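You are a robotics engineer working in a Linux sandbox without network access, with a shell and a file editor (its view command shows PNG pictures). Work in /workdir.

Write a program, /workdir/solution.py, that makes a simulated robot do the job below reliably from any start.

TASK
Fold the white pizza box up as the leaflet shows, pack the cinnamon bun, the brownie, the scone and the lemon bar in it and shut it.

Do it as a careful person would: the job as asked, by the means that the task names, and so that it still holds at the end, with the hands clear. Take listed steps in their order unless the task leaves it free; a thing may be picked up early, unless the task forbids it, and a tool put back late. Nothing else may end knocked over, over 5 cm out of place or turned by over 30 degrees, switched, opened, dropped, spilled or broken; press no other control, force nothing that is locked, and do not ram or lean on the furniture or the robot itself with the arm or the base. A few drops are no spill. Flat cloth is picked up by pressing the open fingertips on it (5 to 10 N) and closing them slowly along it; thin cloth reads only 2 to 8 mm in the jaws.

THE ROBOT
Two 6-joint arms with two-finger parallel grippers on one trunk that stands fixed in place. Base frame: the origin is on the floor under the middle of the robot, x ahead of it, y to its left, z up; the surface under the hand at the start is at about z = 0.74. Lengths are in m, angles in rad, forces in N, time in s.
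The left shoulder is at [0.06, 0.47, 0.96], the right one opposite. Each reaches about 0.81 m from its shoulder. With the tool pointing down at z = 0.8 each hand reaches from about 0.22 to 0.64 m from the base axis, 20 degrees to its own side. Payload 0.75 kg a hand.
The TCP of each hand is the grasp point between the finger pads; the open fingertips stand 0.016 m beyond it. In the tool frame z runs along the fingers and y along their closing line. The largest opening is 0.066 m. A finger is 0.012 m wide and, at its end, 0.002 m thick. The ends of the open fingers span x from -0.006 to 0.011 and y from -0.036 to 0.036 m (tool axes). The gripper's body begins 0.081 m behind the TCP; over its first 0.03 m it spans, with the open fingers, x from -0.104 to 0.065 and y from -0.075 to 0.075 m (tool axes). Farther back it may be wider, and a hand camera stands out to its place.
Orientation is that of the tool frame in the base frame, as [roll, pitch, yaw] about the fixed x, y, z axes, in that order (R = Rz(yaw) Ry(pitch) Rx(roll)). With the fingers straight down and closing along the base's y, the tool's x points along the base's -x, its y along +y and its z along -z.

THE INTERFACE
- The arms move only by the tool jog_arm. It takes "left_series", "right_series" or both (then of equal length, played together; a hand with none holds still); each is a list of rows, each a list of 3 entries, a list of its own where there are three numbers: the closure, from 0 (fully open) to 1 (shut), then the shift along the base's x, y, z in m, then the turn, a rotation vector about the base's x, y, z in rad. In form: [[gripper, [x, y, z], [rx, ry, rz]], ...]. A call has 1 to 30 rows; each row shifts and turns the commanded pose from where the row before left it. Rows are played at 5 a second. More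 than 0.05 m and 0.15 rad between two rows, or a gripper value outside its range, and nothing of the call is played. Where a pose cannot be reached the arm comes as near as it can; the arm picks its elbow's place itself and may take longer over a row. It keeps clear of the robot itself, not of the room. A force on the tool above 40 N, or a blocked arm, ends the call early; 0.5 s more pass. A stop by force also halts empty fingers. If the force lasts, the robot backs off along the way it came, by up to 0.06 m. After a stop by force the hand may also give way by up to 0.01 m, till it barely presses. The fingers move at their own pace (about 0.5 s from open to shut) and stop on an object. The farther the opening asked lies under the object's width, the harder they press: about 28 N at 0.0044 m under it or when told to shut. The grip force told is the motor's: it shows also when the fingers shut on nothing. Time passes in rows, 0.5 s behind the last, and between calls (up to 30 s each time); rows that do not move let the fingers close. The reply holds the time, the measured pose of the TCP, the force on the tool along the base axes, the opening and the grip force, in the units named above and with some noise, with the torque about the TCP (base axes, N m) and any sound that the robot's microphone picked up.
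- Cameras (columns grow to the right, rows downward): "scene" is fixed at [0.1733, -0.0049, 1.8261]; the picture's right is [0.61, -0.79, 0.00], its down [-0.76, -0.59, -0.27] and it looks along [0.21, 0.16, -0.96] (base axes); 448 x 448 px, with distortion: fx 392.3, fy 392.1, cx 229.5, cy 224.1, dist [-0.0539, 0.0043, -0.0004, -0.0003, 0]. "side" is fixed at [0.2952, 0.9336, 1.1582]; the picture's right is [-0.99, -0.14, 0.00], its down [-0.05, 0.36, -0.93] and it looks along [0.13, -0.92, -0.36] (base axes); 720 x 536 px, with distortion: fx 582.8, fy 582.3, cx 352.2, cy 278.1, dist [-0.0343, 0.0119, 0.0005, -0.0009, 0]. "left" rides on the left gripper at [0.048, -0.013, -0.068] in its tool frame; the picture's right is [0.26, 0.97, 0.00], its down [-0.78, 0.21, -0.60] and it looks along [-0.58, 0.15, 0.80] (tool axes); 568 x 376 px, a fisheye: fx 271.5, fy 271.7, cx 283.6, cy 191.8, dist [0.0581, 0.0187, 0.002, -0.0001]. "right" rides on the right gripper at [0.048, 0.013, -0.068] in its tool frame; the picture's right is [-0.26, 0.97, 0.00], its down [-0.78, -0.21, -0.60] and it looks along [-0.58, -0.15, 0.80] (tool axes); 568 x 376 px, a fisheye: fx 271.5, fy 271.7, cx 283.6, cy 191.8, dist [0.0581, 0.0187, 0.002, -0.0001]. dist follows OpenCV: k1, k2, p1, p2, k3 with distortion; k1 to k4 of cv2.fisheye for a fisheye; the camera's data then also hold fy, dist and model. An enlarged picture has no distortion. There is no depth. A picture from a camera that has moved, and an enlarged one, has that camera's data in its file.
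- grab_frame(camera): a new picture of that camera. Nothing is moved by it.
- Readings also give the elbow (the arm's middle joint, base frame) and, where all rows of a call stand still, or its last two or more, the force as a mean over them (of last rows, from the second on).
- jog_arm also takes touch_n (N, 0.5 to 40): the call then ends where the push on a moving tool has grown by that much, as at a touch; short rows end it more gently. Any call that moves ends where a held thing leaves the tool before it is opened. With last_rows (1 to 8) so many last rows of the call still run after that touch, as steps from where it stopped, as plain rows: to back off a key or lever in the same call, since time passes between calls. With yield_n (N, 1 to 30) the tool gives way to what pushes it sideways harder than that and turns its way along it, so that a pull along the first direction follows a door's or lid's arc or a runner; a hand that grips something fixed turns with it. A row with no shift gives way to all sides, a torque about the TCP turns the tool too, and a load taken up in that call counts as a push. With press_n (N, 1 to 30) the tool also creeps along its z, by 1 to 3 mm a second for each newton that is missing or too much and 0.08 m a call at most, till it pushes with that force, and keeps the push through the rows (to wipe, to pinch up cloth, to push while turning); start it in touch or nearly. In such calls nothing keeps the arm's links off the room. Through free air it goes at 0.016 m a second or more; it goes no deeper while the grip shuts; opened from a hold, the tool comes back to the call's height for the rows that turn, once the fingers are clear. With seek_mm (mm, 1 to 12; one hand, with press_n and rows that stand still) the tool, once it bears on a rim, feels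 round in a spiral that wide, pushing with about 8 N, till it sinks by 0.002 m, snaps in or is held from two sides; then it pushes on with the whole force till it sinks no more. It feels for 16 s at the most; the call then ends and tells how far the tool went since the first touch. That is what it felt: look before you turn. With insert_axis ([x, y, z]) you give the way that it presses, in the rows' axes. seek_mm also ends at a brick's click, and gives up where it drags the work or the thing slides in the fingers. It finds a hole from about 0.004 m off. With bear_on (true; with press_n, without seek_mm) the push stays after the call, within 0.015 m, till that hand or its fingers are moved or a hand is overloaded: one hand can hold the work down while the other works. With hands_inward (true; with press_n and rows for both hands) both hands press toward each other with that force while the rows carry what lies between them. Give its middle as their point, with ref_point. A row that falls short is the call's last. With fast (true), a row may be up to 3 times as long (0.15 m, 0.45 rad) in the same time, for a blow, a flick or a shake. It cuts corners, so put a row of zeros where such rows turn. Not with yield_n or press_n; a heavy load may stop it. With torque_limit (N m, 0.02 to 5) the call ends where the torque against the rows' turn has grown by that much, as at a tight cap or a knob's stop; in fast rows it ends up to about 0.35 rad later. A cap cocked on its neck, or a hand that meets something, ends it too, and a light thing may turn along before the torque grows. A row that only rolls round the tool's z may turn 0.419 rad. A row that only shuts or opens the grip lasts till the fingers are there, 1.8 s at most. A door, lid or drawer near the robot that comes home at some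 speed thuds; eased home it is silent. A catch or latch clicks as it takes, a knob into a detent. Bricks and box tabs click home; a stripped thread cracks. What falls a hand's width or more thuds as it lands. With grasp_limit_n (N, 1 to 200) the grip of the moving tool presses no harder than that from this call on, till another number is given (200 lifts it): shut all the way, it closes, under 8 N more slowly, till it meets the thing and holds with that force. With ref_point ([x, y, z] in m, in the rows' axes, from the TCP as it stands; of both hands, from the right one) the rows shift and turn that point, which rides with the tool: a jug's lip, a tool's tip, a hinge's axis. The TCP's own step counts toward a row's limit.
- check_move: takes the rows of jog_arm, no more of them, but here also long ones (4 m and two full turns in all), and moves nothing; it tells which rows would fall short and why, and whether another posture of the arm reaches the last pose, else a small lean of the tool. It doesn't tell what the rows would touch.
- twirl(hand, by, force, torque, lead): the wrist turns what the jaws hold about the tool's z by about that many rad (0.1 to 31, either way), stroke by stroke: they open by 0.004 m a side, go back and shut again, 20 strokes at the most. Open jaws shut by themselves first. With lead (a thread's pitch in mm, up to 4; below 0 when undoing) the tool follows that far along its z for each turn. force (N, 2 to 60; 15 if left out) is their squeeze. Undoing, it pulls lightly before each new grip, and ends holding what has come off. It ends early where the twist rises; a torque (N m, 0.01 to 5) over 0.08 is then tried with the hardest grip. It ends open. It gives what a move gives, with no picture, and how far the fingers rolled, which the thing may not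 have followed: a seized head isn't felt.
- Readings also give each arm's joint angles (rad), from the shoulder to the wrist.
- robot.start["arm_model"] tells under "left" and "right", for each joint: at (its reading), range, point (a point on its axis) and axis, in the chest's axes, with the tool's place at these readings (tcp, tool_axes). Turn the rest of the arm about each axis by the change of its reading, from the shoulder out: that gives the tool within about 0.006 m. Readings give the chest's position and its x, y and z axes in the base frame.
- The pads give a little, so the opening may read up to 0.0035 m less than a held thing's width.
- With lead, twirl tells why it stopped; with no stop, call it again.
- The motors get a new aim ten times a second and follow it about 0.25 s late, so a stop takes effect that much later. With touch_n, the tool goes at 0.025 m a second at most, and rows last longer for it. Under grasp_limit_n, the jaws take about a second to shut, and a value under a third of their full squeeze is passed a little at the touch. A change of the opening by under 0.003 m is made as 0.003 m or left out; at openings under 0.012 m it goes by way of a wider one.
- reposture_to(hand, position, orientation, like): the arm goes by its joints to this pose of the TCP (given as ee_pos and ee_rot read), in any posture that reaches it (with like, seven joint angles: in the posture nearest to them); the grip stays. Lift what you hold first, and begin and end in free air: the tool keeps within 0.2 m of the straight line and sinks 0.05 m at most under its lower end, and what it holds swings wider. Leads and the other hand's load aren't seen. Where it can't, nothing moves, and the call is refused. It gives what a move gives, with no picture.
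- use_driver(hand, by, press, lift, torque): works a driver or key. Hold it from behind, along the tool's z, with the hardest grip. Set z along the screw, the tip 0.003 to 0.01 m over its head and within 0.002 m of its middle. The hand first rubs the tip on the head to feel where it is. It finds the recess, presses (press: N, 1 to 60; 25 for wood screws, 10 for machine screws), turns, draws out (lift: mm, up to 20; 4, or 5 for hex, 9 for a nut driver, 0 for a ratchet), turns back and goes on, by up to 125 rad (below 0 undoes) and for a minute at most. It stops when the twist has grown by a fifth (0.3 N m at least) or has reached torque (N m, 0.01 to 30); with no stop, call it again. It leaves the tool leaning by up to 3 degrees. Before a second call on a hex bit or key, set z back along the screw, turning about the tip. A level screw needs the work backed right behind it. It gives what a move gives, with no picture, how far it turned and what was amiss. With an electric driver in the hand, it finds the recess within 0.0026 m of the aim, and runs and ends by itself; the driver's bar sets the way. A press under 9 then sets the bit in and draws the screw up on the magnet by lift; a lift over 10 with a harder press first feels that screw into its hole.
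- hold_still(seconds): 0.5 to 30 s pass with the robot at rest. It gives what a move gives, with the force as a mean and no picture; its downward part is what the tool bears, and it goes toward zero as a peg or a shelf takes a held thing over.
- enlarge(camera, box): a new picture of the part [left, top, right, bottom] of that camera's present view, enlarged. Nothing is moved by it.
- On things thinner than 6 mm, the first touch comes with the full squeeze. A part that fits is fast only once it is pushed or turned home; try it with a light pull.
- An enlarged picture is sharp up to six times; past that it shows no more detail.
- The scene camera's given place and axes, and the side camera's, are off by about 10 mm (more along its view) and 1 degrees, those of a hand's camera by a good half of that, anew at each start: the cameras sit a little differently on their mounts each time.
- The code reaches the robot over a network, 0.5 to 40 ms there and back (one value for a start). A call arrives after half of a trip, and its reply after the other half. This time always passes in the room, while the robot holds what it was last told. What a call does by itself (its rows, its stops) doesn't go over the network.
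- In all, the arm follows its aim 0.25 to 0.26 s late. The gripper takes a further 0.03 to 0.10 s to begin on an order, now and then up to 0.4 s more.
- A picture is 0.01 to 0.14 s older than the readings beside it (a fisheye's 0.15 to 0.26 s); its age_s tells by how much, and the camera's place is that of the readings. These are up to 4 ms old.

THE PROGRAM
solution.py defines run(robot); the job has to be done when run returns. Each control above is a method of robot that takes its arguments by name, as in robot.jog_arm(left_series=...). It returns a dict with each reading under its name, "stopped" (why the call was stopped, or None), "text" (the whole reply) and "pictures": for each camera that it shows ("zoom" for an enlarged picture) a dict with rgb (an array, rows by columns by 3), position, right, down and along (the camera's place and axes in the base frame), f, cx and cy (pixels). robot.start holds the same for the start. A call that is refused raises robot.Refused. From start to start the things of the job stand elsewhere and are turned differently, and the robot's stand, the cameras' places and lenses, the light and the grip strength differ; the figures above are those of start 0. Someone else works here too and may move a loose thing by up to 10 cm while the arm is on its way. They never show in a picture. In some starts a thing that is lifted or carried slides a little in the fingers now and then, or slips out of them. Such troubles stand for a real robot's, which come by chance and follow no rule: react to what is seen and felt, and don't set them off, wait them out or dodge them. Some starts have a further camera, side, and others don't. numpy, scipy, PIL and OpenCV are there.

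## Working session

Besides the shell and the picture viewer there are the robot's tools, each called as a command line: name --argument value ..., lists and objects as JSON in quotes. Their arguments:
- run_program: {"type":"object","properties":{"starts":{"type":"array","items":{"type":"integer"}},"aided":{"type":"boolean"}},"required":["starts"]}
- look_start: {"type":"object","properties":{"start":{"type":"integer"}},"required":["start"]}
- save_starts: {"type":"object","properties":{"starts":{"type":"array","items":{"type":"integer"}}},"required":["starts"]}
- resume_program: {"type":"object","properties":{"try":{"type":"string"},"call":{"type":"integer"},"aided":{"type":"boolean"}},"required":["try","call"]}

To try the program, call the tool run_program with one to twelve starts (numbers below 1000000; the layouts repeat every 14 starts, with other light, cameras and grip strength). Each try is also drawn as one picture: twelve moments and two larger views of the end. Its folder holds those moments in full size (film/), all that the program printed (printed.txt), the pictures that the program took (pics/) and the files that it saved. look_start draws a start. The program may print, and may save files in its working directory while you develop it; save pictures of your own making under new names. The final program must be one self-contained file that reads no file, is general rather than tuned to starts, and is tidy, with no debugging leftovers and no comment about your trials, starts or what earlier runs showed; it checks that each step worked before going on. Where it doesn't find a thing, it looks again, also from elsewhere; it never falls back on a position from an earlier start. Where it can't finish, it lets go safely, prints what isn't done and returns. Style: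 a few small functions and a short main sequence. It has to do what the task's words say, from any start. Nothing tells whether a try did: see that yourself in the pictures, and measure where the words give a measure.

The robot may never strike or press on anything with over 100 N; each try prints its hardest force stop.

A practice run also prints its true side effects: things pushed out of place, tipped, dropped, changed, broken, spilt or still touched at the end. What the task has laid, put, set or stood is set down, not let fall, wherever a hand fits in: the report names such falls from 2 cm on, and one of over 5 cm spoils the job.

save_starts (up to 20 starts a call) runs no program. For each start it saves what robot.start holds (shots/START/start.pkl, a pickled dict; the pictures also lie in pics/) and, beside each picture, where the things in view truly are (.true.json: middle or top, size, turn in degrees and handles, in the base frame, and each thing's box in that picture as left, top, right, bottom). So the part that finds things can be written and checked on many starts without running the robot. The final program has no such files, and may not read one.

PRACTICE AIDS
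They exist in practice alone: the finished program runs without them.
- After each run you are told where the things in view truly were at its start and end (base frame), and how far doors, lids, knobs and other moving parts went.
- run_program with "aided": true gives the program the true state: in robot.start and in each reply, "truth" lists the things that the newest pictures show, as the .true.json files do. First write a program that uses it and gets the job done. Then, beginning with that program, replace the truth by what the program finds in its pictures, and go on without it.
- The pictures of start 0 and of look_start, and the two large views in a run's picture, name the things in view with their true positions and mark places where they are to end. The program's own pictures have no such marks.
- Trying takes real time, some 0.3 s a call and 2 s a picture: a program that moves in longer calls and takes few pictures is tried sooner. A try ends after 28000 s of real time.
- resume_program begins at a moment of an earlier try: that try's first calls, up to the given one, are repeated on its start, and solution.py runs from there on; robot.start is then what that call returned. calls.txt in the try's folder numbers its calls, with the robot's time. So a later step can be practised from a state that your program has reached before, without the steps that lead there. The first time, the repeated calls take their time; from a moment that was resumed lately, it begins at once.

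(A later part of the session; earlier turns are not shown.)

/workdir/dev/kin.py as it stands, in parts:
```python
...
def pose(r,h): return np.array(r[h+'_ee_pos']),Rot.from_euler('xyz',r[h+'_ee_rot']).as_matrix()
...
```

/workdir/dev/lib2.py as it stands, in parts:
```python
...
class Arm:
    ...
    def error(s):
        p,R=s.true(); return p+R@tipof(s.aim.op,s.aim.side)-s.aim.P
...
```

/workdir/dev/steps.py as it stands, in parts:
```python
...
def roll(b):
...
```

View /workdir/tmp/m.png

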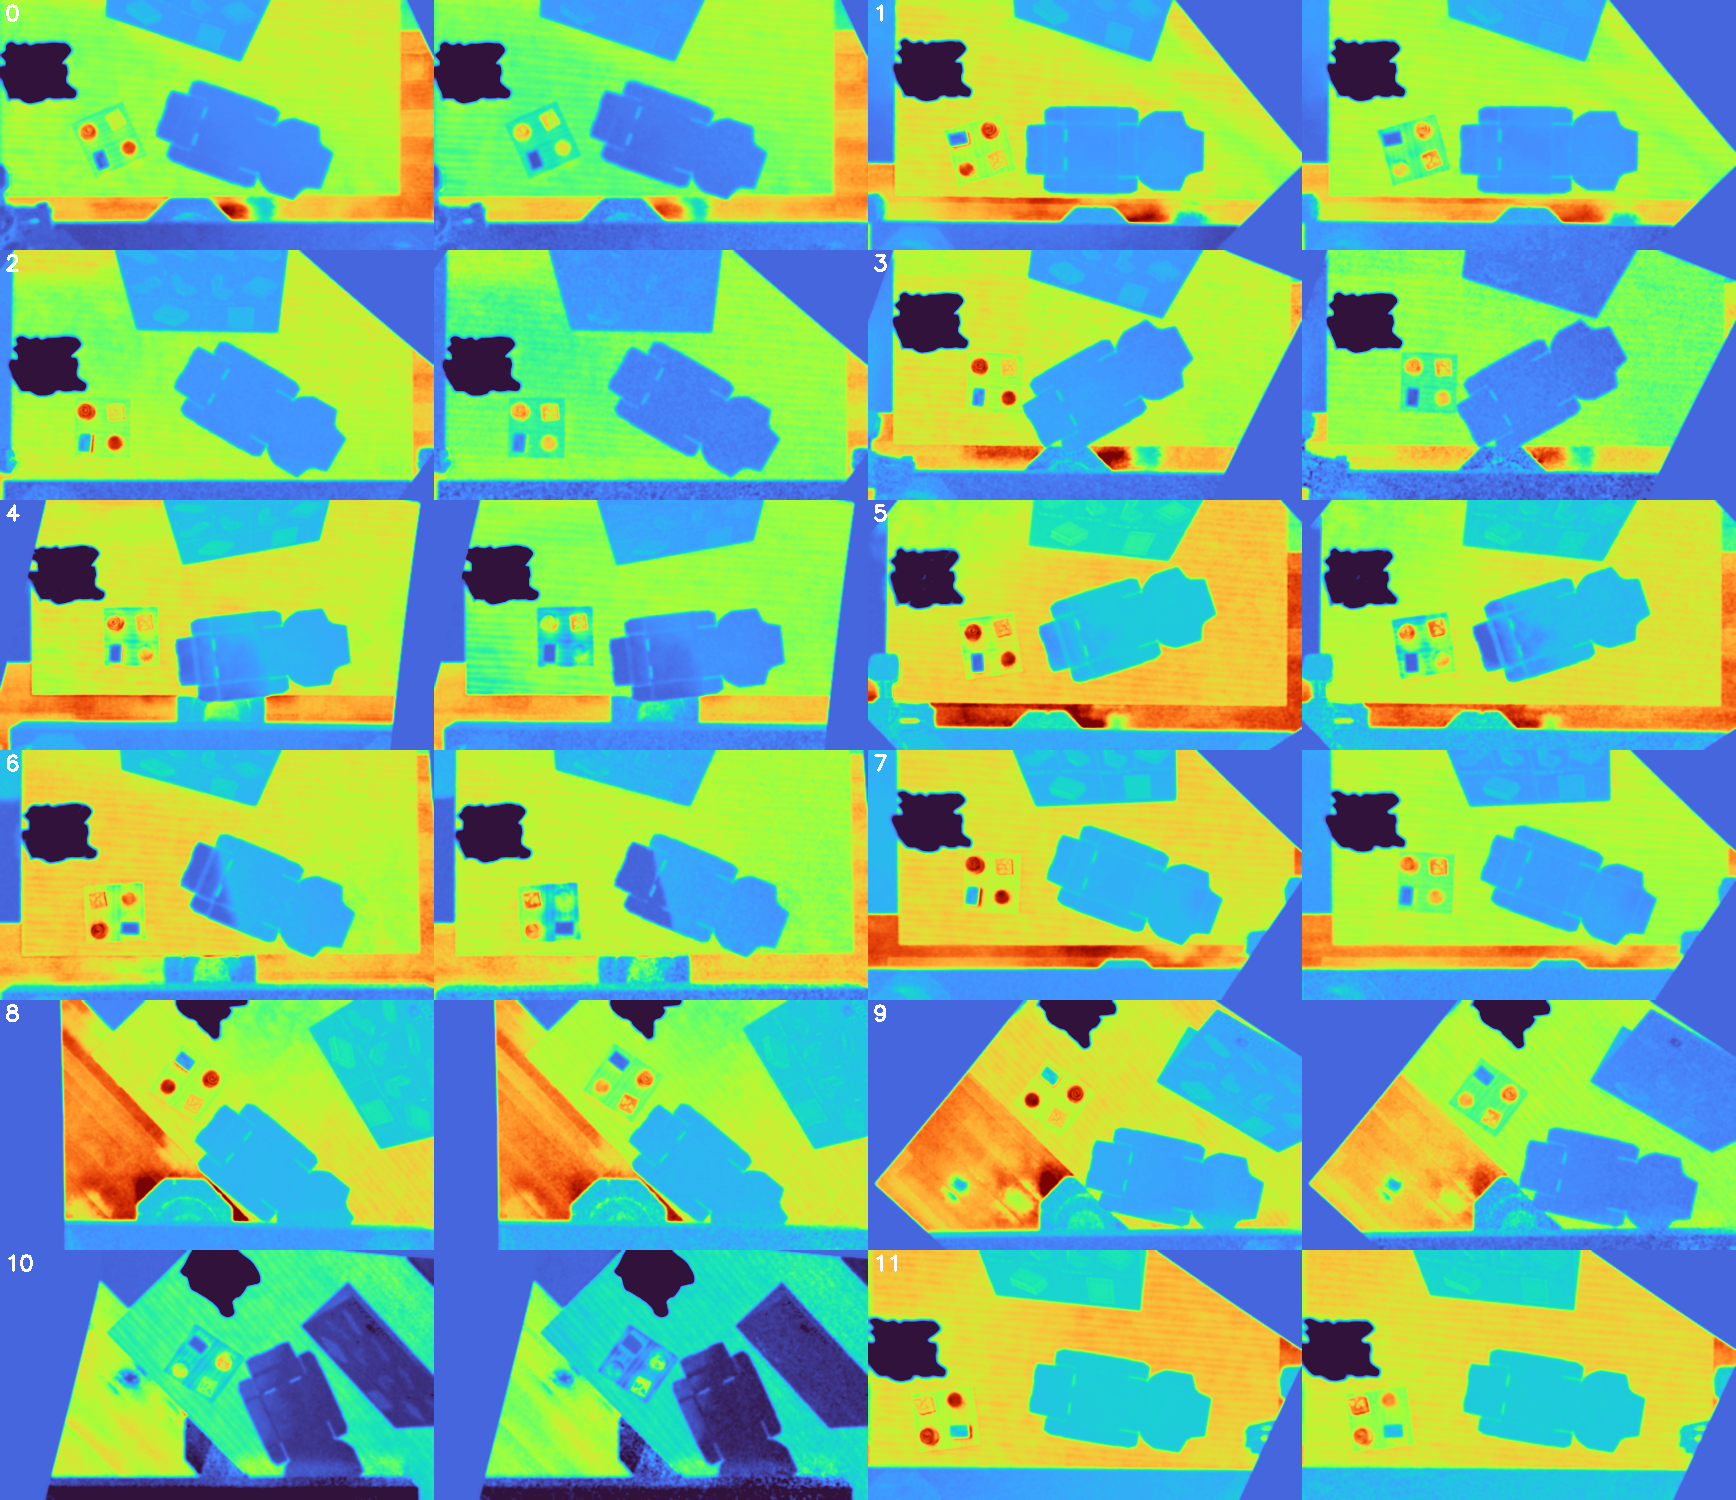

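View /workdir/tmp/m2.png

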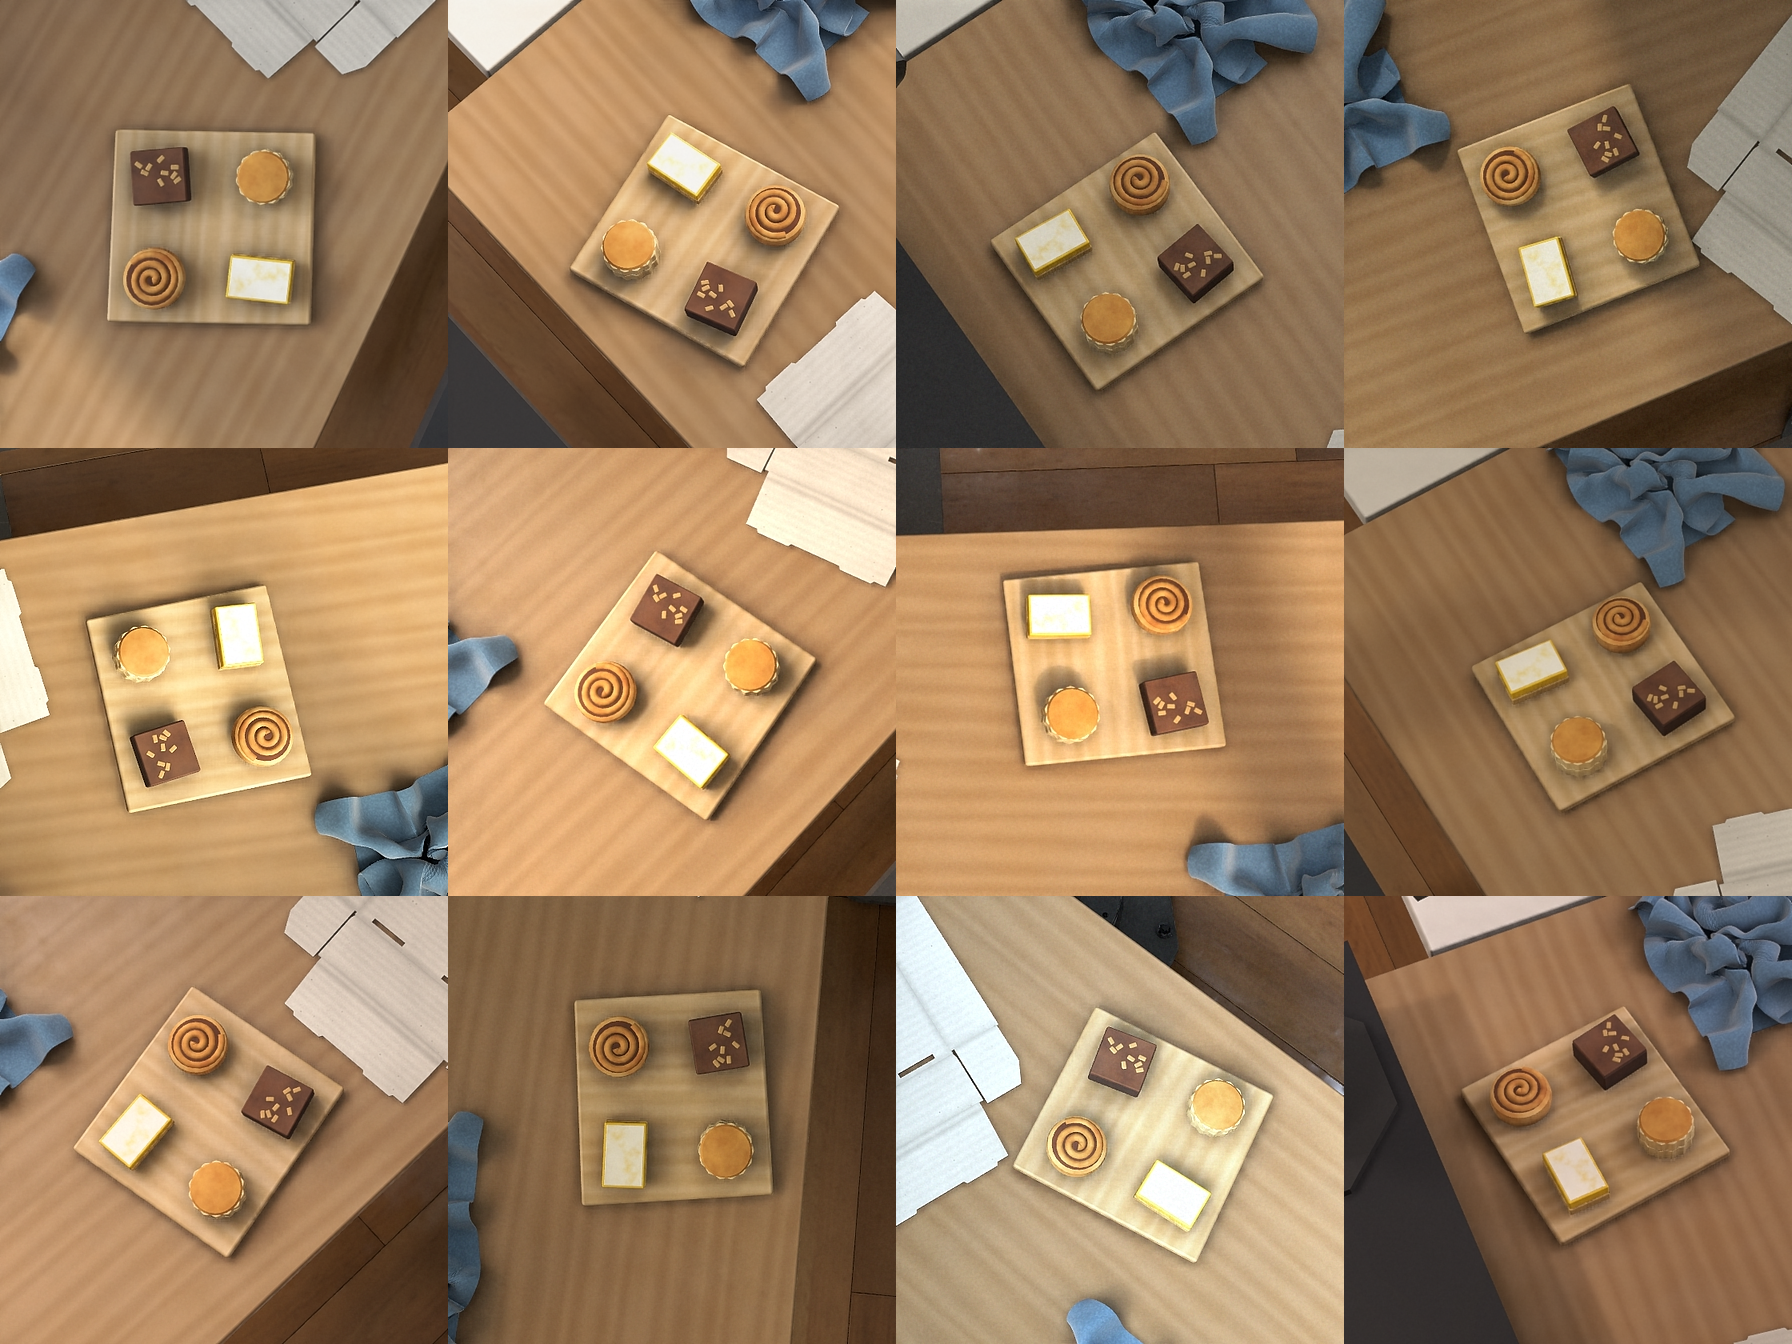

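```bash
mkdir -p /workdir/src; cd /workdir; cat > src/a_base.py <<'E'
"""Fold the pizza box, pack the four pastries and shut the lid.

Lengths are in mm and forces in N. Angles are in degrees, except joint angles and rotation vectors.
In the box's own frame X runs across the tray, Y towards its front wall and Z up from the table.
"""
import copy
import re
from dataclasses import dataclass, field, replace

import cv2
import numpy as np
from scipy.optimize import least_squares
from scipy.spatial.transform import Rotation

TABLE = 740.0
X, Y, Z = np.eye(3)


class Failed(Exception):
    """A step did not work and trying again did not help."""


def sin(degrees):
    return np.sin(np.radians(degrees))


def cos(degrees):
    return np.cos(np.radians(degrees))


def unit(vector):
    return np.asarray(vector, float) / np.linalg.norm(vector)


def wrap(angle, period=360):
    return (angle + period / 2) % period - period / 2


def turn(vector):
    """The matrix of a rotation vector."""
    return cv2.Rodrigues(np.asarray(vector, float))[0]


def turn_vector(matrix):
    return Rotation.from_matrix(matrix).as_rotvec()


def yawed(degrees):
    return turn(np.radians(degrees) * Z)


def tool_axes(along, closing):
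    """The tool frame with these directions of the fingers and of their closing line."""
    along = unit(along)
    closing = unit(closing - along * np.dot(closing, along))
    return np.c_[np.cross(closing, along), closing, along]


def leaning(x, y, closing=X):
    """Fingers down, but with their tips ahead towards X and Y by these angles."""
    return tool_axes([sin(x) / cos(x), sin(y) / cos(y), -1], closing)


E
cat > src/b_box.py <<'E'
# ---------------------------------------------------------------- the box

CARD = 3.0
NEAR, FAR = -1, 1
FRONT, BACK = 1, -1


def named(kind, side, end=None):
    return ' '.join([{NEAR: 'near', FAR: 'far'}[side]] + ([{FRONT: 'front', BACK: 'back'}[end]] if end else []) + [kind])


def blank_panels():
    """Each panel of the flat blank: its parent, its hinge's offset, its outward direction and its outline."""
    def mirrored(*half):
        return np.array([*half, *[(-x, y) for x, y in half[::-1]]])

    panels = {
        'floor': (None, 0, Y, mirrored((76.6, 81.6), (76.6, -81.6))),
        'front': ('floor', 81.6, Y, mirrored((78.1, 132.6), (78.1, 81.6))),
        'rim': ('front', 132.6, Y, mirrored((73.9, 139.4), (73.9, 132.6))),
        'inner': ('rim', 139.4, Y, mirrored((24, 187.2), (27, 190.3), (57, 190.3), (60, 187.2), (70.8, 187.2),
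                                            (73.9, 139.4))),
        'back': ('floor', 81.6, -Y, mirrored((76.6, -81.6), (76.6, -132.4))),
        'lid': ('back', 132.4, -Y, mirrored((72.4, -132.4), (72.4, -285))),
        'flap': ('lid', 285, -Y, mirrored((66.8, -285), (55, -325.8)))}
    wall = np.array([(76.6, 78.2), (127.7, 78.2), (127.7, -78.2), (76.6, -78.2)])
    ear = np.array([(79.7, 136.7), (115.5, 136.7), (125.8, 116.8), (125.8, 78.2), (79.7, 78.2)])
    wing = np.array([(72.4, -138.2), (80, -140), (88.5, -145.5), (96, -153.7), (105.5, -167.5), (114.8, -185.7),
                     (114.8, -260.2), (72.4, -277)])[::-1]
    for side in (NEAR, FAR):
        panels[named('side', side)] = ('floor', 76.6, side * X, (wall * (side, 1))[::side])
        panels[named('wing', side)] = ('lid', 72.2, side * X, (wing * (side, 1))[::-side])
        for end in (FRONT, BACK):
            panels[named('ear', side, end)] = (named('side', side), 78.2, end * Y, (ear * (side, end))[::side * end])
    return panels


PANELS = blank_panels()


def on_blank(point):
    return any(cv2.pointPolygonTest(outline.astype('f4'), tuple(point), False) >= 0 for *_, outline in PANELS.values())


def edges_of(outline):
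    """Start, run and outward normal of each edge of an outline."""
    run = np.roll(outline, -1, 0) - outline
    return outline, run, run[:, ::-1] * (-1, 1) / np.linalg.norm(run, axis=1)[:, None]


def blank_border():
    """Points along the upper edge of the flat blank's border, and their outward normals."""
    points, normals = [], []
    for *_, outline in PANELS.values():
        for start, run, normal in zip(*edges_of(outline)):
            length = np.linalg.norm(run)
            for point in [start + run * u / length for u in np.arange(3, length - 2, 4)]:
                if not any(on_blank(point + gap * normal) for gap in (1, 4, 8)):
                    points.append([*point, CARD])
                    normals.append([*normal, 0])
    return np.array(points), np.array(normals)


BORDER, BORDER_NORMALS = blank_border()
CUT_EDGES = {name: [k for k, (start, run, normal) in enumerate(zip(*edges_of(outline)))
                    if not on_blank(start + run / 2 + 0.8 * normal)] for name, (*_, outline) in PANELS.items()}


class Box:
    """Where the box stands (x, y, yaw), how far it is tipped over its front edge and how its creases are bent."""

    def __init__(self, pose):
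        self.pose = np.array(pose, float)
        self.tip = 0.0
        self.angle = dict.fromkeys(PANELS, 0.0)

    def altered(self, pose=None, **angles):
        other = Box(self.pose if pose is None else pose)
        other.tip = angles.pop('tip', self.tip)
        other.angle = {**self.angle, **angles}
        return other

    def axes(self):
        return yawed(self.pose[2]) @ turn(-np.radians(self.tip) * X)

    def world(self, points):
        edge = 83 * Y
        return (np.asarray(points) - edge) @ self.axes().T + yawed(self.pose[2]) @ edge + [*self.pose[:2], TABLE]

    def local(self, points):
        return (points - self.world([0, 0, 0])) @ self.axes()

    def frames(self):
        """For each panel, the rotation and shift that take the flat blank's points into the box's frame."""
        frames = {'floor': (np.eye(3), np.zeros(3))}
        for name, (parent, offset, out, _) in PANELS.items():
            if parent:
                hinge = offset * out + CARD / 2 * Z
                bend = turn(np.radians(self.angle[name]) * np.array([out[1], -out[0], 0]))
                rotation, shift = frames[parent]
                frames[name] = rotation @ bend, rotation @ (hinge - bend @ hinge) + shift
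        return frames

    def on(self, panel, point):
        rotation, shift = self.frames()[panel]
        return rotation @ point + shift


E
cat > src/c_vision.py <<'E'
# ---------------------------------------------------------------- vision

def blurred(image, sigma):
    return cv2.GaussianBlur(image.astype('f4'), (0, 0), sigma)


def sample(image, pixels):
    pixels = np.clip(pixels, -1e4, 1e4).astype('f4')
    return cv2.remap(image, pixels[..., 0], pixels[..., 1], cv2.INTER_LINEAR)


class View:
    """A picture and its camera. `card` is 1 on white card, -1 on anything coloured and 0 on the dark robot."""

    def __init__(self, picture):
        self.lens = picture
        self.eye = 1000 * np.array(picture['position'])
        self.axes = Rotation.from_matrix(np.c_[picture['right'], picture['down'], picture['along']]).as_matrix()
        self.rgb = blurred(picture['rgb'], 0.7) + 6
        blue = self.rgb[..., 2]
        warmth = np.log(self.rgb[..., 0] / blue)
        white = np.percentile(warmth[blue > np.percentile(blue, 93)], 60)
        wood = (warmth > white + 0.3) & (warmth < white + 0.85)
        if not wood.any():
            raise Failed('the table is not in view')
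        self.warmth = warmth - np.median(warmth[wood])
        card = np.clip(np.minimum(-0.24 - self.warmth, self.warmth + 0.95) / 0.1, -1, 1)
        self.card = np.minimum(card, np.clip((blue / np.median(blue[wood]) - 1.0) / 0.25, 0, 1))

    def project(self, points, error=np.zeros(6)):
        x, y, z = np.moveaxis((points - self.eye - error[:3]) @ turn(error[3:]) @ self.axes, -1, 0)
        lens, k, off = self.lens, self.lens.get('dist'), np.hypot(x, y) + 1e-9
        if lens.get('model') == 'fisheye':
            angle = np.arctan2(off, z)
            radius = angle * np.polyval([k[3], k[2], k[1], k[0], 1], np.minimum(angle, 1.3) ** 2)
        else:
            radius = off / np.maximum(z, 1)
            if k is not None:
                radius = radius * np.polyval([k[1], k[0], 1], np.minimum(radius, 1) ** 2)
        return np.stack([lens['cx'] + lens['f'] * radius * x / off,
                         lens['cy'] + lens.get('fy', lens['f']) * radius * y / off], -1)

    def border_in_picture(self, points, outward, reach):
        """Where the card really ends near these border points: pixels, normals and which of them were found."""
        pixels = self.project(points)
        normals = (self.project(points + np.cross(outward, Z)) - pixels)[:, ::-1] * (1, -1)
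        normals *= np.sign(np.sum(normals * (self.project(points + outward) - pixels), 1))[:, None]
        normals /= np.linalg.norm(normals, axis=1)[:, None] + 1e-9
        steps = np.arange(-reach - 3, reach + 3.1, 0.5)
        line = pixels[:, None] + steps[:, None] * normals[:, None]
        card, blue = sample(self.card, line), sample(self.rgb[..., 2], line)
        steps, drop = steps[6:-6], blue[:, 5:-7] - blue[:, 7:-5]
        strength = drop * (card[:, :-12] > 0.5) * (card[:, 12:] < -0.5) * np.exp(-0.5 * (steps / reach) ** 2)
        rows, best = np.arange(len(points)), np.clip(strength.argmax(1), 1, len(steps) - 2)
        before, peak, after = (drop[rows, best + k] for k in (-1, 0, 1))
        offset = steps[best] + np.clip(0.25 * (before - after) / (before - 2 * peak + after - 1e-6), -0.5, 0.5)
        return pixels + offset[:, None] * normals, normals, strength[rows, best] > 3

    def align(self, box, reaches):
        """Correct the camera's place by the flat blank's border. Tells whether enough of that fits."""
        points, outward = box.world(BORDER), BORDER_NORMALS @ box.axes().T
        for reach in reaches:
            pixels, normals, found = self.border_in_picture(points, outward, reach)

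            def misfit(error):
                across = np.sum((self.project(points[found], error) - pixels[found]) * normals[found], 1)
                return np.r_[across, error[:3] * 0.02, error[3:] * 10]

            fit = least_squares(misfit, np.zeros(6), loss='cauchy', f_scale=reach / 6, x_scale='jac', max_nfev=20)
            self.eye, self.axes = self.eye + fit.x[:3], turn(fit.x[3:]) @ self.axes
        fitting = outward[found][np.abs(fit.fun[:-6]) < 1]
        self.quality = len(fitting), found.sum(), np.linalg.eigvalsh(fitting.T @ fitting)[1], np.median(np.abs(fit.fun[:-6]))
        return len(fitting) > max(70, 0.8 * found.sum()) and np.linalg.eigvalsh(fitting.T @ fitting)[1] > 15


class Plan:
    """A square of a level plane as a view shows it, in steps of so many mm: x along the columns, y down the rows."""

    def __init__(self, view, centre, half, step):
        self.view, self.step = view, step
        self.corner = np.array(centre, float) - [half, half, 0]
        y, x = np.mgrid[0:2 * half:step, 0:2 * half:step]
        self.points = self.corner + np.stack([x, y, 0 * x], -1)
        self.pixels = view.project(self.points)
        self.card = self.take(view.card)

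    def take(self, image):
        return sample(image, self.pixels)

    def project(self, points):
        eye = self.view.eye
        rays = points - eye
        return (eye - self.corner + rays * (self.corner[2] - eye[2]) / np.minimum(rays[:, 2:], -5))[:, :2] / self.step

    def draw(self, box):
        """The box's white faces and, in black, its cut edges."""
        image = np.zeros(self.card.shape, 'u1')
        axes, origin, layers = box.axes(), box.world([0, 0, 0]), []
        for name, (rotation, shift) in box.frames().items():
            rotation = axes @ rotation
            under = PANELS[name][3] @ rotation[:, :2].T + axes @ shift + origin
            faces = np.array([under, under + CARD * rotation[:, 2]])
            layers.append((under[:, 2].mean(), name, faces, int(rotation[:, 2] @ (self.view.eye - under[0]) > 0)))
        for _, name, faces, seen in sorted(layers, key=lambda layer: layer[0]):
            faces = np.round(16 * self.project(faces.reshape(-1, 3))).astype('i4').reshape(2, -1, 2)
            strips = np.stack([faces[0], np.roll(faces[0], -1, 0), np.roll(faces[1], -1, 0), faces[1]], 1)
            for k, strip in enumerate(strips):
                cv2.fillConvexPoly(image, strip, 0 if k in CUT_EDGES[name] else 1, cv2.LINE_8, 4)
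            cv2.fillPoly(image, [faces[seen]], 1, cv2.LINE_8, 4)
        return image

    def support(self, box):
        """The area of card that the box explains, less what it wrongly covers."""
        return float(np.vdot(self.draw(box).astype('f4'), self.card)) * self.step ** 2

    def mismatch(self, box):
        """The share of the box's outline along which the picture contradicts it."""
        drawn = blurred(cv2.morphologyEx(self.draw(box), cv2.MORPH_CLOSE, np.ones((7, 7), 'u1')), 4 / self.step)
        band = (np.abs(drawn - 0.5) > 0.15) & (np.abs(drawn - 0.5) < 0.45)
        agreement = (np.sign(drawn - 0.5) * self.card)[band]
        return (np.sum(agreement < -0.5) + 30) / (np.sum(np.abs(agreement) > 0.5) + 30)


def search_box(view, box, half, yaws):
    """The box moved to where its outline fits best, within so many mm and among these yaws."""
    plan = Plan(view, [*box.pose[:2], TABLE], half + 400, 5)
    matches = []
    for yaw in yaws:
        drawn = plan.draw(box.altered([*box.pose[:2], yaw])).astype('f4')
        pattern = drawn - 0.8 * cv2.dilate(drawn, np.ones((9, 9), 'u1'))
        margin = half // 5
        _, score, _, spot = cv2.minMaxLoc(cv2.matchTemplate(plan.card, pattern[margin:-margin, margin:-margin], cv2.TM_CCORR))
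        matches.append((score, *(box.pose[:2] + 5 * (np.array(spot) - margin)), yaw))
    return box.altered(max(matches)[1:])


def fit_box(plan, box, ranges, moves=True):
    """Fit the box's pose, and the creases that have a range given, to the plan. Unseen ones stay as expected."""
    names = list(ranges)
    expected = np.r_[box.pose, [box.angle[name] for name in names]]
    low, high = np.array([(-1e4, 1e4)] * 3 + list(ranges.values())).T
    strides = np.diag([1, 1, 0.4] + [1.5] * len(names))[0 if moves else 3:]

    def model(values):
        return box.altered(values[:3], **dict(zip(names, values[3:])))

    def score(values):
        return plan.support(model(values)) - 1.0 * np.abs(values - expected).sum()

    def climb(values, scales):
        best = score(values)
        for scale in scales:
            for _ in range(8):
                before = best
                for stride in [*strides, *-strides]:
                    trial = np.clip(values + scale * stride, low, high)
                    gain = score(trial) - best
                    if gain > 0:
                        values, best = trial, best + gain
                if best == before:
                    break
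        return values

    values = climb(expected, (6, 2))
    for k in range(3, len(values)):
        values = max([values] + [np.r_[values[:k], angle, values[k + 1:]] for angle in np.arange(low[k], high[k], 4)], key=score)
    return model(climb(values, (2, 1, 0.5)))


E
cat > tmp/t1.py <<'E'
import pickle,time,glob
exec(''.join(open(f).read() for f in sorted(glob.glob('src/[abc]_*.py'))))
np.set_printoptions(linewidth=200,suppress=True,precision=1)
print(len(BORDER),CUT_EDGES)
TP=np.load('dev/trueposes.npy'); ims=[]
for s in range(14,26):
    d=pickle.load(open(f'runs/056_start{s}/parked.pkl','rb')); t=time.time()
    v=View(d['scene']); b=search_box(v,Box([400,-50,0]),250,range(-180,180,6)); t1=time.time()
    z=View(d['blank']); P=Plan(z,b.world([0,-70,3]),300,1.5); b=fit_box(P,b,{}); t2=time.time()
    e0=z.eye.copy(); A0=z.axes.copy(); ok=z.align(b,(6,3,2)); P=Plan(z,b.world([0,-70,3]),300,1.0); b2=fit_box(P,b,{})
    tp=TP[s%14]*[1000,1000,180/np.pi]
    print(s,b.pose-tp,b2.pose-b.pose,ok,np.round(z.quality,2).tolist(),z.eye-e0,np.degrees(turn_vector(z.axes@A0.T)),'mm %.2f'%P.mismatch(b2),'%.1f %.1f %.1f'%(t1-t,t2-t1,time.time()-t2))
    im=np.dstack([(P.card*100+120).astype('u1')]*3); im[cv2.Canny(P.draw(b2)*255,50,100)>0]=(0,0,255); ims.append(cv2.resize(im,None,fx=.7,fy=.7,interpolation=cv2.INTER_AREA))
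cv2.imwrite('tmp/m.png',np.vstack([np.hstack(ims[i:i+4]) for i in (0,4,8)]))
E
python3 tmp/t1.py
```

```text
348 {'floor': [], 'front': [0, 2], 'rim': [0, 2], 'inner': [0, 1, 2, 3, 4, 6, 7, 8, 9, 10, 11], 'back': [0, 2], 'lid': [], 'flap': [0, 1, 2], 'near side': [1], 'near wing': [0, 1, 2, 3, 4, 5, 6], 'near front ear': [1, 2, 3, 4], 'near back ear': [0, 1, 2, 4], 'far side': [1], 'far wing': [0, 1, 2, 3, 4, 5, 6], 'far front ear': [0, 1, 2, 4], 'far back ear': [1, 2, 3, 4]}
14 [13.5  8.7  0.3] [0. 0. 0.] True [342.0, 343.0, 118.64, 0.1] [-10.4 -12.2  -5.4] [ 0.5 -0.5  0.2] mm 0.00 0.2 0.1 0.1
15 [ 10.8 -27.1  -0.4] [0. 0. 0.] True [341.0, 344.0, 116.59, 0.14] [-20.5 -36.2 -29.5] [ 1.8 -1.3  0.4] mm 0.01 0.2 0.1 0.1
16 [-13.  -20.5   0.1] [0. 0. 0.] True [338.0, 345.0, 113.59, 0.18] [-53.3 -16.7 -29. ] [ 0.8 -3.   0.3] mm 0.01 0.2 0.1 0.1
17 [13.  -7.9 -0.1] [-0.5  0.   0. ] True [325.0, 326.0, 113.49, 0.15] [ 16.6 -39.8  14.6] [2.1 1.  0.3] mm 0.01 0.2 0.1 0.1
18 [ 15.7 -17.6  -0.3] [0. 0. 0.] True [320.0, 324.0, 118.48, 0.14] [ 36.3 -38.6   8.2] [ 2.   1.8 -0.7] mm 0.01 0.2 0.0 0.1
19 [-11.5   2.2  -0.5] [0. 0. 0.] True [345.0, 346.0, 120.59, 0.11] [ -6.7 -20.    1.6] [ 1.  -0.3  0.2] mm 0.01 0.2 0.1 0.1
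20 [-11.6  -1.5   0.3] [ 0.  -0.5  0. ] True [346.0, 346.0, 121.59, 0.17] [-28.1 -27.8  10.5] [ 1.4 -1.4 -0.1] mm 0.01 0.2 0.1 0.1
21 [ 17.9 -19.3   0.1] [0.  0.5 0. ] True [328.0, 344.0, 104.37, 0.18] [-25.3  -8.7 -14.6] [ 0.4 -1.6  0.2] mm 0.01 0.2 0.1 0.1
22 [13.   1.7 -1.1] [0. 0. 0.] True [269.0, 269.0, 81.58, 0.11] [-8.4 -9.1 -0.8] [ 0.4 -0.4 -0. ] mm 0.01 0.2 0.1 0.1
23 [ -5.  -17.9   0.7] [0. 0. 0.] True [280.0, 284.0, 102.6, 0.1] [ -2.8 -39.7  13.1] [ 2.1 -0.2 -0.1] mm 0.01 0.2 0.1 0.1
24 [ 8.8 24.6 -0.2] [ 0.  -0.5  0. ] True [244.0, 244.0, 71.39, 0.09] [-2.7 -2.5  5.2] [ 0.1 -0.2  0.1] mm 0.01 0.2 0.1 0.1
25 [18.9 -9.3 -0.7] [0. 0. 0.] True [328.0, 344.0, 105.37, 0.15] [-14.8   1.1 -44.6] [ 0.2 -1.3  0.1] mm 0.01 0.2 0.1 0.1
```

```bash
cd /workdir; cat > tmp/t2.py <<'E'
import pickle,time,glob
exec(''.join(open(f).read() for f in sorted(glob.glob('src/[abc]_*.py'))))
np.set_printoptions(linewidth=200,suppress=True,precision=1)
TP=np.load('dev/trueposes.npy'); R=[]; ims=[]
for s in range(14,26):
    d=pickle.load(open(f'runs/056_start{s}/parked.pkl','rb'))
    v=View(d['scene']); b=search_box(v,Box([400,-50,0]),250,range(-180,180,6))
    z=View(d['blank']); P=Plan(z,b.world([0,-70,3]),300,1.5); b=fit_box(P,b,{}); z.align(b,(6,3,2))
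    pts,out=b.world(BORDER),BORDER_NORMALS@b.axes().T
    px,n,ok=z.border_in_picture(pts,out,2)
    z=View(d['blank']); tb=Box(TP[s%14]*[1000,1000,180/np.pi]); pts,out=tb.world(BORDER),BORDER_NORMALS@tb.axes().T
    facing=np.sum(out*(z.eye-pts),1)/1100
    line=''
    for use in ((0,0),(1,0),(1,1)):
        f=lambda x:np.r_[(np.sum((z.project(pts,x[:6])-px)*n,1)+use[0]*x[6]+use[1]*x[7]*np.maximum(facing,0))[ok],x[:6]*1e-4,x[6:]*1e-3]
        o=least_squares(f,np.zeros(8),loss='cauchy',f_scale=0.3,x_scale='jac')
        line+=' | %s %s %s %.2f'%(z.axes.T@o.x[:3],np.degrees(o.x[3:6]),o.x[6:].round(2).tolist(),np.median(abs(o.fun[:-8])))
    r=np.full(len(pts),np.nan); r[ok]=o.fun[:-8]; R.append(r)
    print(s,line)
m=np.nanmedian(R,0); im=np.full((800,1300,3),255,'u1')
for p,n,r in zip(BORDER,BORDER_NORMALS,m):
    if np.isnan(r): continue
    f=lambda q:(int(800+q[1]*2.3),int(400+q[0]*2.3)); cv2.line(im,f(p),f(p-n*r*50),(0,0,255) if r<0 else (255,0,0),2); cv2.circle(im,f(p),2,(0,0,0),-1)
cv2.imwrite('tmp/m.png',im)
E
python3 tmp/t2.py 2>&1 | grep -v Warn
```

```text
  m=np.nanmedian(R,0); im=np.full((800,1300,3),255,'u1')
14  | [29.2 -8.   6.1] [ 0.5 -0.5 -0.1] [0.0, 0.0] 0.10 | [27.6 -8.8  6.7] [ 0.5 -0.4 -0.1] [-0.09, 0.0] 0.09 | [27.6 -7.8  7.4] [ 0.5 -0.4 -0.1] [-0.16, 0.77] 0.09
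15  | [-14.8  35.2  22.4] [ 1.8 -1.3  0.8] [0.0, 0.0] 0.14 | [-8.2 26.9 24.7] [ 1.7 -0.7  0.8] [-0.37, 0.0] 0.13 | [-12.6  25.7  27.1] [ 1.5 -0.9  0.7] [-0.6, 5.88] 0.12
16  | [-34.5  24.7  25.2] [ 0.8 -3.   0.2] [0.0, 0.0] 0.17 | [-24.   21.9  25.8] [ 1.  -2.5  0.2] [-0.39, 0.0] 0.19 | [-32.1  20.4  28.7] [ 0.7 -2.8  0.2] [-0.6, 6.87] 0.17
17  | [ 28.7 -16.8 -12.9] [2.1 0.9 0.4] [0.0, 0.0] 0.15 | [ 23.6 -15.9  -9.3] [1.8 1.  0.4] [-0.31, 0.0] 0.13 | [ 22.8 -15.   -8.6] [1.8 1.  0.4] [-0.36, 0.79] 0.13
18  | [-16.1  22.9 -11. ] [ 2.   1.9 -0.4] [0.0, 0.0] 0.15 | [-17.3  13.9  -8.8] [ 2.   1.4 -0.3] [-0.33, 0.0] 0.15 | [-14.9  13.5  -7.3] [ 1.9  1.4 -0.3] [-0.47, 2.49] 0.14
19  | [ 15.  -18.9   3.3] [ 1.  -0.3  0.7] [0.0, 0.0] 0.11 | [ 14.8 -18.8   3.5] [ 1.  -0.3  0.7] [-0.01, 0.0] 0.12 | [ 15.  -19.1   3.3] [ 1.  -0.3  0.7] [0.0, -0.13] 0.11
20  | [-27.3 -16.7  -7.2] [ 1.4 -1.4 -0.4] [0.0, 0.0] 0.17 | [-21.4 -19.7  -2.4] [ 1.  -1.6 -0.4] [-0.34, 0.0] 0.16 | [-20.6 -19.1  -1.9] [ 1.  -1.6 -0.4] [-0.38, 0.58] 0.15
21  | [-41.9  19.4   8.2] [ 0.5 -1.6  0.2] [0.0, 0.0] 0.16 | [-23.9  11.9  11. ] [ 0.7 -0.5  0.1] [-0.75, 0.0] 0.18 | [-23.8  12.   11.1] [ 0.7 -0.5  0.1] [-0.77, 0.22] 0.18
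22  | [28.2 -8.5  3.3] [ 0.4 -0.4  1.1] [0.0, 0.0] 0.11 | [25.1 -8.7  5.4] [ 0.4 -0.2  1. ] [-0.16, 0.0] 0.11 | [24.4 -8.1  5.9] [ 0.3 -0.2  1. ] [-0.2, 0.29] 0.11
23  | [-18.8 -17.3 -10.2] [ 2.1 -0.2 -0.8] [0.0, 0.0] 0.10 | [-17.  -16.7  -8.9] [ 2.  -0.2 -0.8] [-0.11, 0.0] 0.10 | [-16.7 -16.3  -8.6] [ 2.  -0.2 -0.8] [-0.13, 0.26] 0.10
24  | [-27.2 -10.2  -1.9] [ 0.1 -0.2  0.2] [0.0, 0.0] 0.09 | [-25.7  -9.   -0.2] [ 0.1 -0.1  0.2] [-0.12, 0.0] 0.09 | [-25.8  -9.1  -0.3] [ 0.1 -0.1  0.2] [-0.11, -0.04] 0.09
25  | [-31.2  22.   39.4] [ 0.3 -1.3  0.8] [0.0, 0.0] 0.14 | [-17.1  14.7  41.3] [ 0.2 -0.5  0.7] [-0.62, 0.0] 0.16 | [-16.9  12.   38. ] [ 0.2 -0.4  0.7] [-0.02, -6.4] 0.15
```

View /workdir/tmp/m.png

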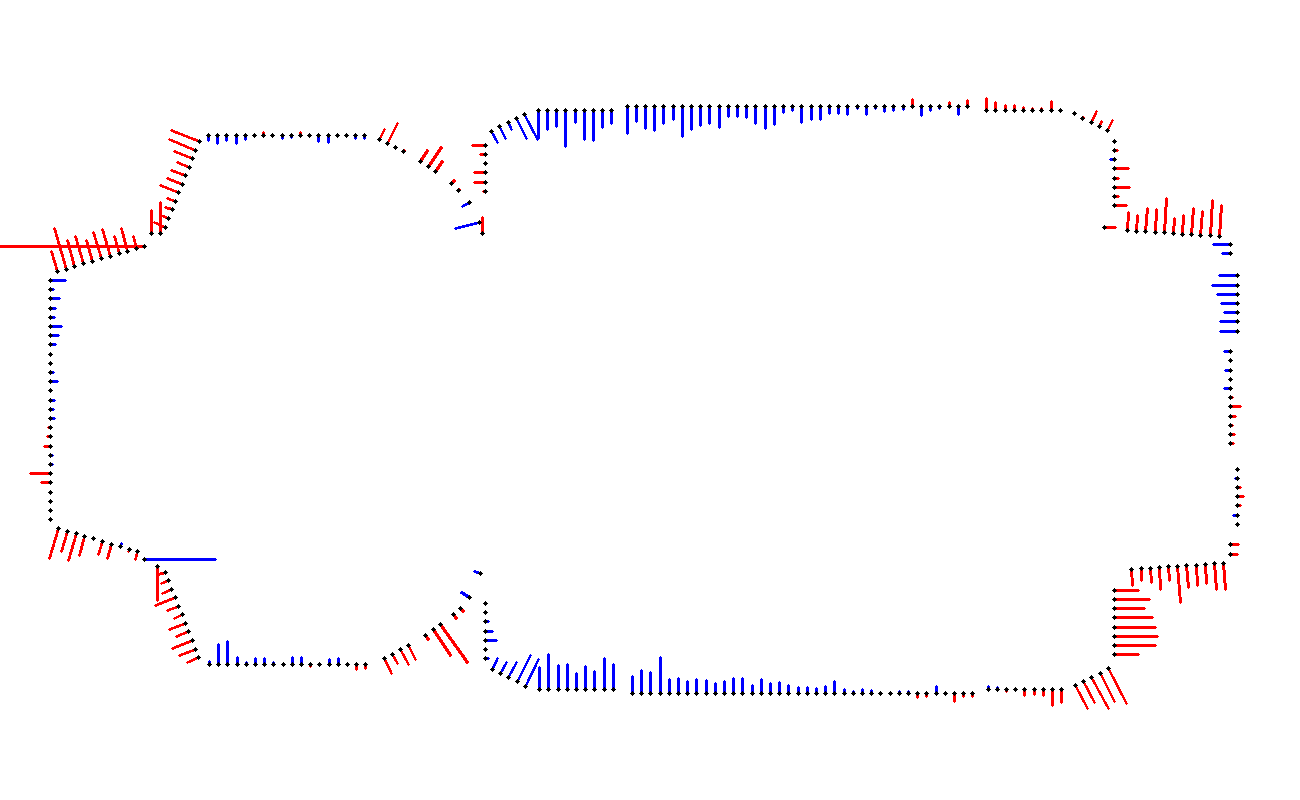

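```bash
cd /workdir; cat > tmp/v3.py <<'E'
import pickle,cv2,numpy as np
ims=[]
for s in (16,21,25):
    d=pickle.load(open(f'runs/056_start{s}/parked.pkl','rb')); p=d['blank']; print(s,p['position'],p['f'],d['scene']['f'],d['scene']['dist'])
    ims.append(cv2.resize(p['rgb'][:,:,::-1],None,fx=1.4,fy=1.4,interpolation=cv2.INTER_CUBIC))
cv2.imwrite('tmp/m2.png',np.hstack(ims))
for s in range(14,26):
    d=pickle.load(open(f'runs/056_start{s}/parked.pkl','rb')); print(s,d['blank']['position'],[(t['name'][16:],t['now'],t['centre'][2]) for t in d['truth'] if 'now' in t and (abs(t['now'])>0 or t['centre'][2]>0.742)])
E
python3 tmp/v3.py
```

```text
16 [ 0.1827 -0.0473  1.8255] 785.2 376.7 [-0.0539  0.0043 -0.0004 -0.0003  0.    ]
21 [ 0.1855 -0.2523  1.7404] 730.1 387.2 [-0.0539  0.0043 -0.0004 -0.0003  0.    ]
25 [ 0.1186 -0.251   1.8059] 784.4 380.1 [-0.0539  0.0043 -0.0004 -0.0003  0.    ]
14 [0.2774 0.1988 1.8354] []
15 [ 0.217  -0.0222  1.8035] []
16 [ 0.1827 -0.0473  1.8255] []
17 [0.2963 0.1465 1.7968] []
18 [0.5211 0.0213 1.7625] []
19 [0.2339 0.2777 1.7759] []
20 [0.558  0.0583 1.8497] []
21 [ 0.1855 -0.2523  1.7404] []
22 [0.4332 0.2568 1.9976] []
23 [0.4825 0.0544 1.8148] []
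24 [ 0.7657 -0.1853  2.0156] []
25 [ 0.1186 -0.251   1.8059] []
```

```bash
cd /workdir; cat > tmp/t3.py <<'E'
import pickle,time,glob,sys
exec(''.join(open(f).read() for f in sorted(glob.glob('src/[abc]_*.py'))))
np.set_printoptions(linewidth=200,suppress=True,precision=1)
TP=np.load('dev/trueposes.npy'); obs=[]
def add(z,b,tb,kind,eye0,axes0):
    px,n,ok=z.border_in_picture(b.world(BORDER),BORDER_NORMALS@b.axes().T,2)
    ok&=np.abs(np.sum((z.project(b.world(BORDER))-px)*n,1))<1.6
    z=copy.copy(z); x0=np.r_[z.eye-eye0,turn_vector(z.axes@axes0.T)]; z.eye,z.axes=eye0,axes0
    obs.append((z,tb,px,n,ok,kind,x0))
for s in range(14,26):
    d=pickle.load(open(f'runs/056_start{s}/parked.pkl','rb'))
    v=View(d['scene']); b=search_box(v,Box([400,-50,0]),250,range(-180,180,6))
    z=View(d['blank']); e,A=z.eye,z.axes; P=Plan(z,b.world([0,-70,3]),300,1.5); b=fit_box(P,b,{}); z.align(b,(6,3,2))
    add(z,b,Box(TP[s%14]*[1000,1000,180/np.pi]),0,e,A)
tb=Box(TP[1]*[1000,1000,180/np.pi])
for f in sorted(glob.glob('runs/004_start1/0*_[lr]*.pkl')):
    p,e,_=pickle.load(open(f,'rb')); z=View(p); e,A=z.eye,z.axes; t=time.time(); ok=z.align(tb,(50,25,12,6,3,2))
    print(f[-13:],ok,np.round(z.quality,2).tolist(),z.eye-e,np.degrees(turn_vector(z.axes@A.T)),'%.2f'%(time.time()-t))
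    if ok: add(z,tb,tb,1,e,A)
pickle.dump([(o[0].lens|{'rgb':0},o[0].eye,o[0].axes,o[1].pose,*o[2:]) for o in obs],open('tmp/obs.pkl','wb'))
E
python3 tmp/t3.py 2>&1 | tail -40
```

```text
/002_left.pkl True [172.0, 173.0, 41.25, 0.12] [-10.2 -18.9  -1.7] [-1.6 -1.8 -4.7] 0.05
/003_left.pkl True [119.0, 128.0, 23.67, 0.14] [-9.9 -9.2 -8.6] [-0.7 -4.5 -1.6] 0.05
/004_left.pkl True [162.0, 162.0, 56.21, 0.15] [-15.7 -16.2  -5.2] [-1.3 -2.3 -4.2] 0.05
/005_left.pkl True [202.0, 202.0, 54.54, 0.11] [ -6.4 -12.1  -4.1] [ 0.  -4.8 -1.5] 0.04
/006_left.pkl True [124.0, 124.0, 52.67, 0.08] [-13.7  -8.4  -9.1] [ 2.3 -4.  -0.1] 0.04
/007_left.pkl True [217.0, 218.0, 48.25, 0.15] [ -5.6 -13.7  -2.1] [-1.1 -4.8 -2.1] 0.04
/008_left.pkl True [161.0, 161.0, 66.18, 0.1] [-7.8 -9.4 -4.3] [ 0.7 -4.4 -0.1] 0.04
/009_left.pkl True [137.0, 138.0, 49.99, 0.14] [-13.1 -11.2  -8.1] [ 0.3 -4.3 -0.7] 0.04
/010_left.pkl False [64.0, 64.0, 27.06, 0.09] [ -9.4 -13.3  -6.7] [-0.5 -3.9 -2.1] 0.04
/011_left.pkl True [99.0, 99.0, 35.0, 0.08] [-10.5 -16.1  -2.7] [-0.9 -3.2 -2.6] 0.04
/012_left.pkl True [128.0, 128.0, 27.65, 0.1] [-11.2 -15.3  -7.7] [ 0.2 -4.8 -1.2] 0.04
/013_left.pkl True [161.0, 162.0, 70.46, 0.11] [-13.3  -9.1 -11.8] [ 3.5 -3.4 -0.7] 0.04
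/014_left.pkl False [46.0, 47.0, 19.78, 0.06] [-10.1 -21.5  -2.9] [-1.3 -1.7 -3.5] 0.04
/015_left.pkl False [68.0, 69.0, 21.03, 0.08] [-10.7 -14.8  -4.1] [-0.  -3.7 -2.3] 0.04
/016_left.pkl True [71.0, 72.0, 34.48, 0.06] [ -9.9 -18.9   0.9] [-1.4 -3.6 -3. ] 0.04
/017_left.pkl True [106.0, 107.0, 39.0, 0.1] [ -8.8 -18.3   1.3] [-1.  -4.1 -2.4] 0.04
018_right.pkl True [137.0, 140.0, 38.45, 0.14] [16.4 -8.1 -8. ] [-0.   1.7 -1.9] 0.04
019_right.pkl True [130.0, 130.0, 29.19, 0.13] [10.9  3.5 -3.4] [ 1.1  2.4 -1.5] 0.04
020_right.pkl True [90.0, 91.0, 16.87, 0.1] [10.7 -8.4 -8.1] [ 1.4  0.7 -1. ] 0.05
021_right.pkl True [190.0, 190.0, 63.29, 0.14] [ 3.4  2.6 -8.3] [ 0.5  2.3 -2. ] 0.04
022_right.pkl True [161.0, 162.0, 48.2, 0.09] [9.4 5.6 3. ] [ 2.2  1.6 -1.6] 0.04
023_right.pkl True [84.0, 84.0, 18.44, 0.11] [15.6 -6.9 -7.1] [ 0.8  1.3 -1.5] 0.04
024_right.pkl True [133.0, 135.0, 34.55, 0.16] [14.6 -2.5 -7.5] [ 0.1  1.5 -2.6] 0.05
025_right.pkl False [78.0, 79.0, 13.35, 0.12] [ 9.  -9.  -7.9] [ 0.9  0.4 -1.2] 0.04
026_right.pkl True [149.0, 149.0, 51.17, 0.11] [ 7.   3.3 -6.8] [ 0.6  2.7 -1. ] 0.04
027_right.pkl True [99.0, 101.0, 19.36, 0.14] [13.4 -8.9 -7.2] [ 1.9  1.7 -0.9] 0.05
028_right.pkl True [116.0, 118.0, 31.15, 0.09] [10.9  1.6 -4. ] [ 0.9  2.4 -1. ] 0.04
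029_right.pkl True [166.0, 176.0, 36.8, 0.12] [10.5  4.1 -3.4] [ 1.4  1.6 -2. ] 0.05
030_right.pkl True [124.0, 127.0, 41.14, 0.19] [ 11.  -13.1  -8.5] [ 1.9  2.7 -1.7] 0.04
031_right.pkl True [143.0, 145.0, 45.9, 0.26] [ 11.9 -11.   -6.3] [ 1.8  2.3 -1.5] 0.04
032_right.pkl True [173.0, 173.0, 56.78, 0.14] [  8.8 -15.4  -8.8] [ 0.5  2.3 -1.5] 0.03
033_right.pkl True [173.0, 174.0, 68.57, 0.14] [ 5.5  6.9 -0.4] [ 1.7  1.9 -1.8] 0.04
```

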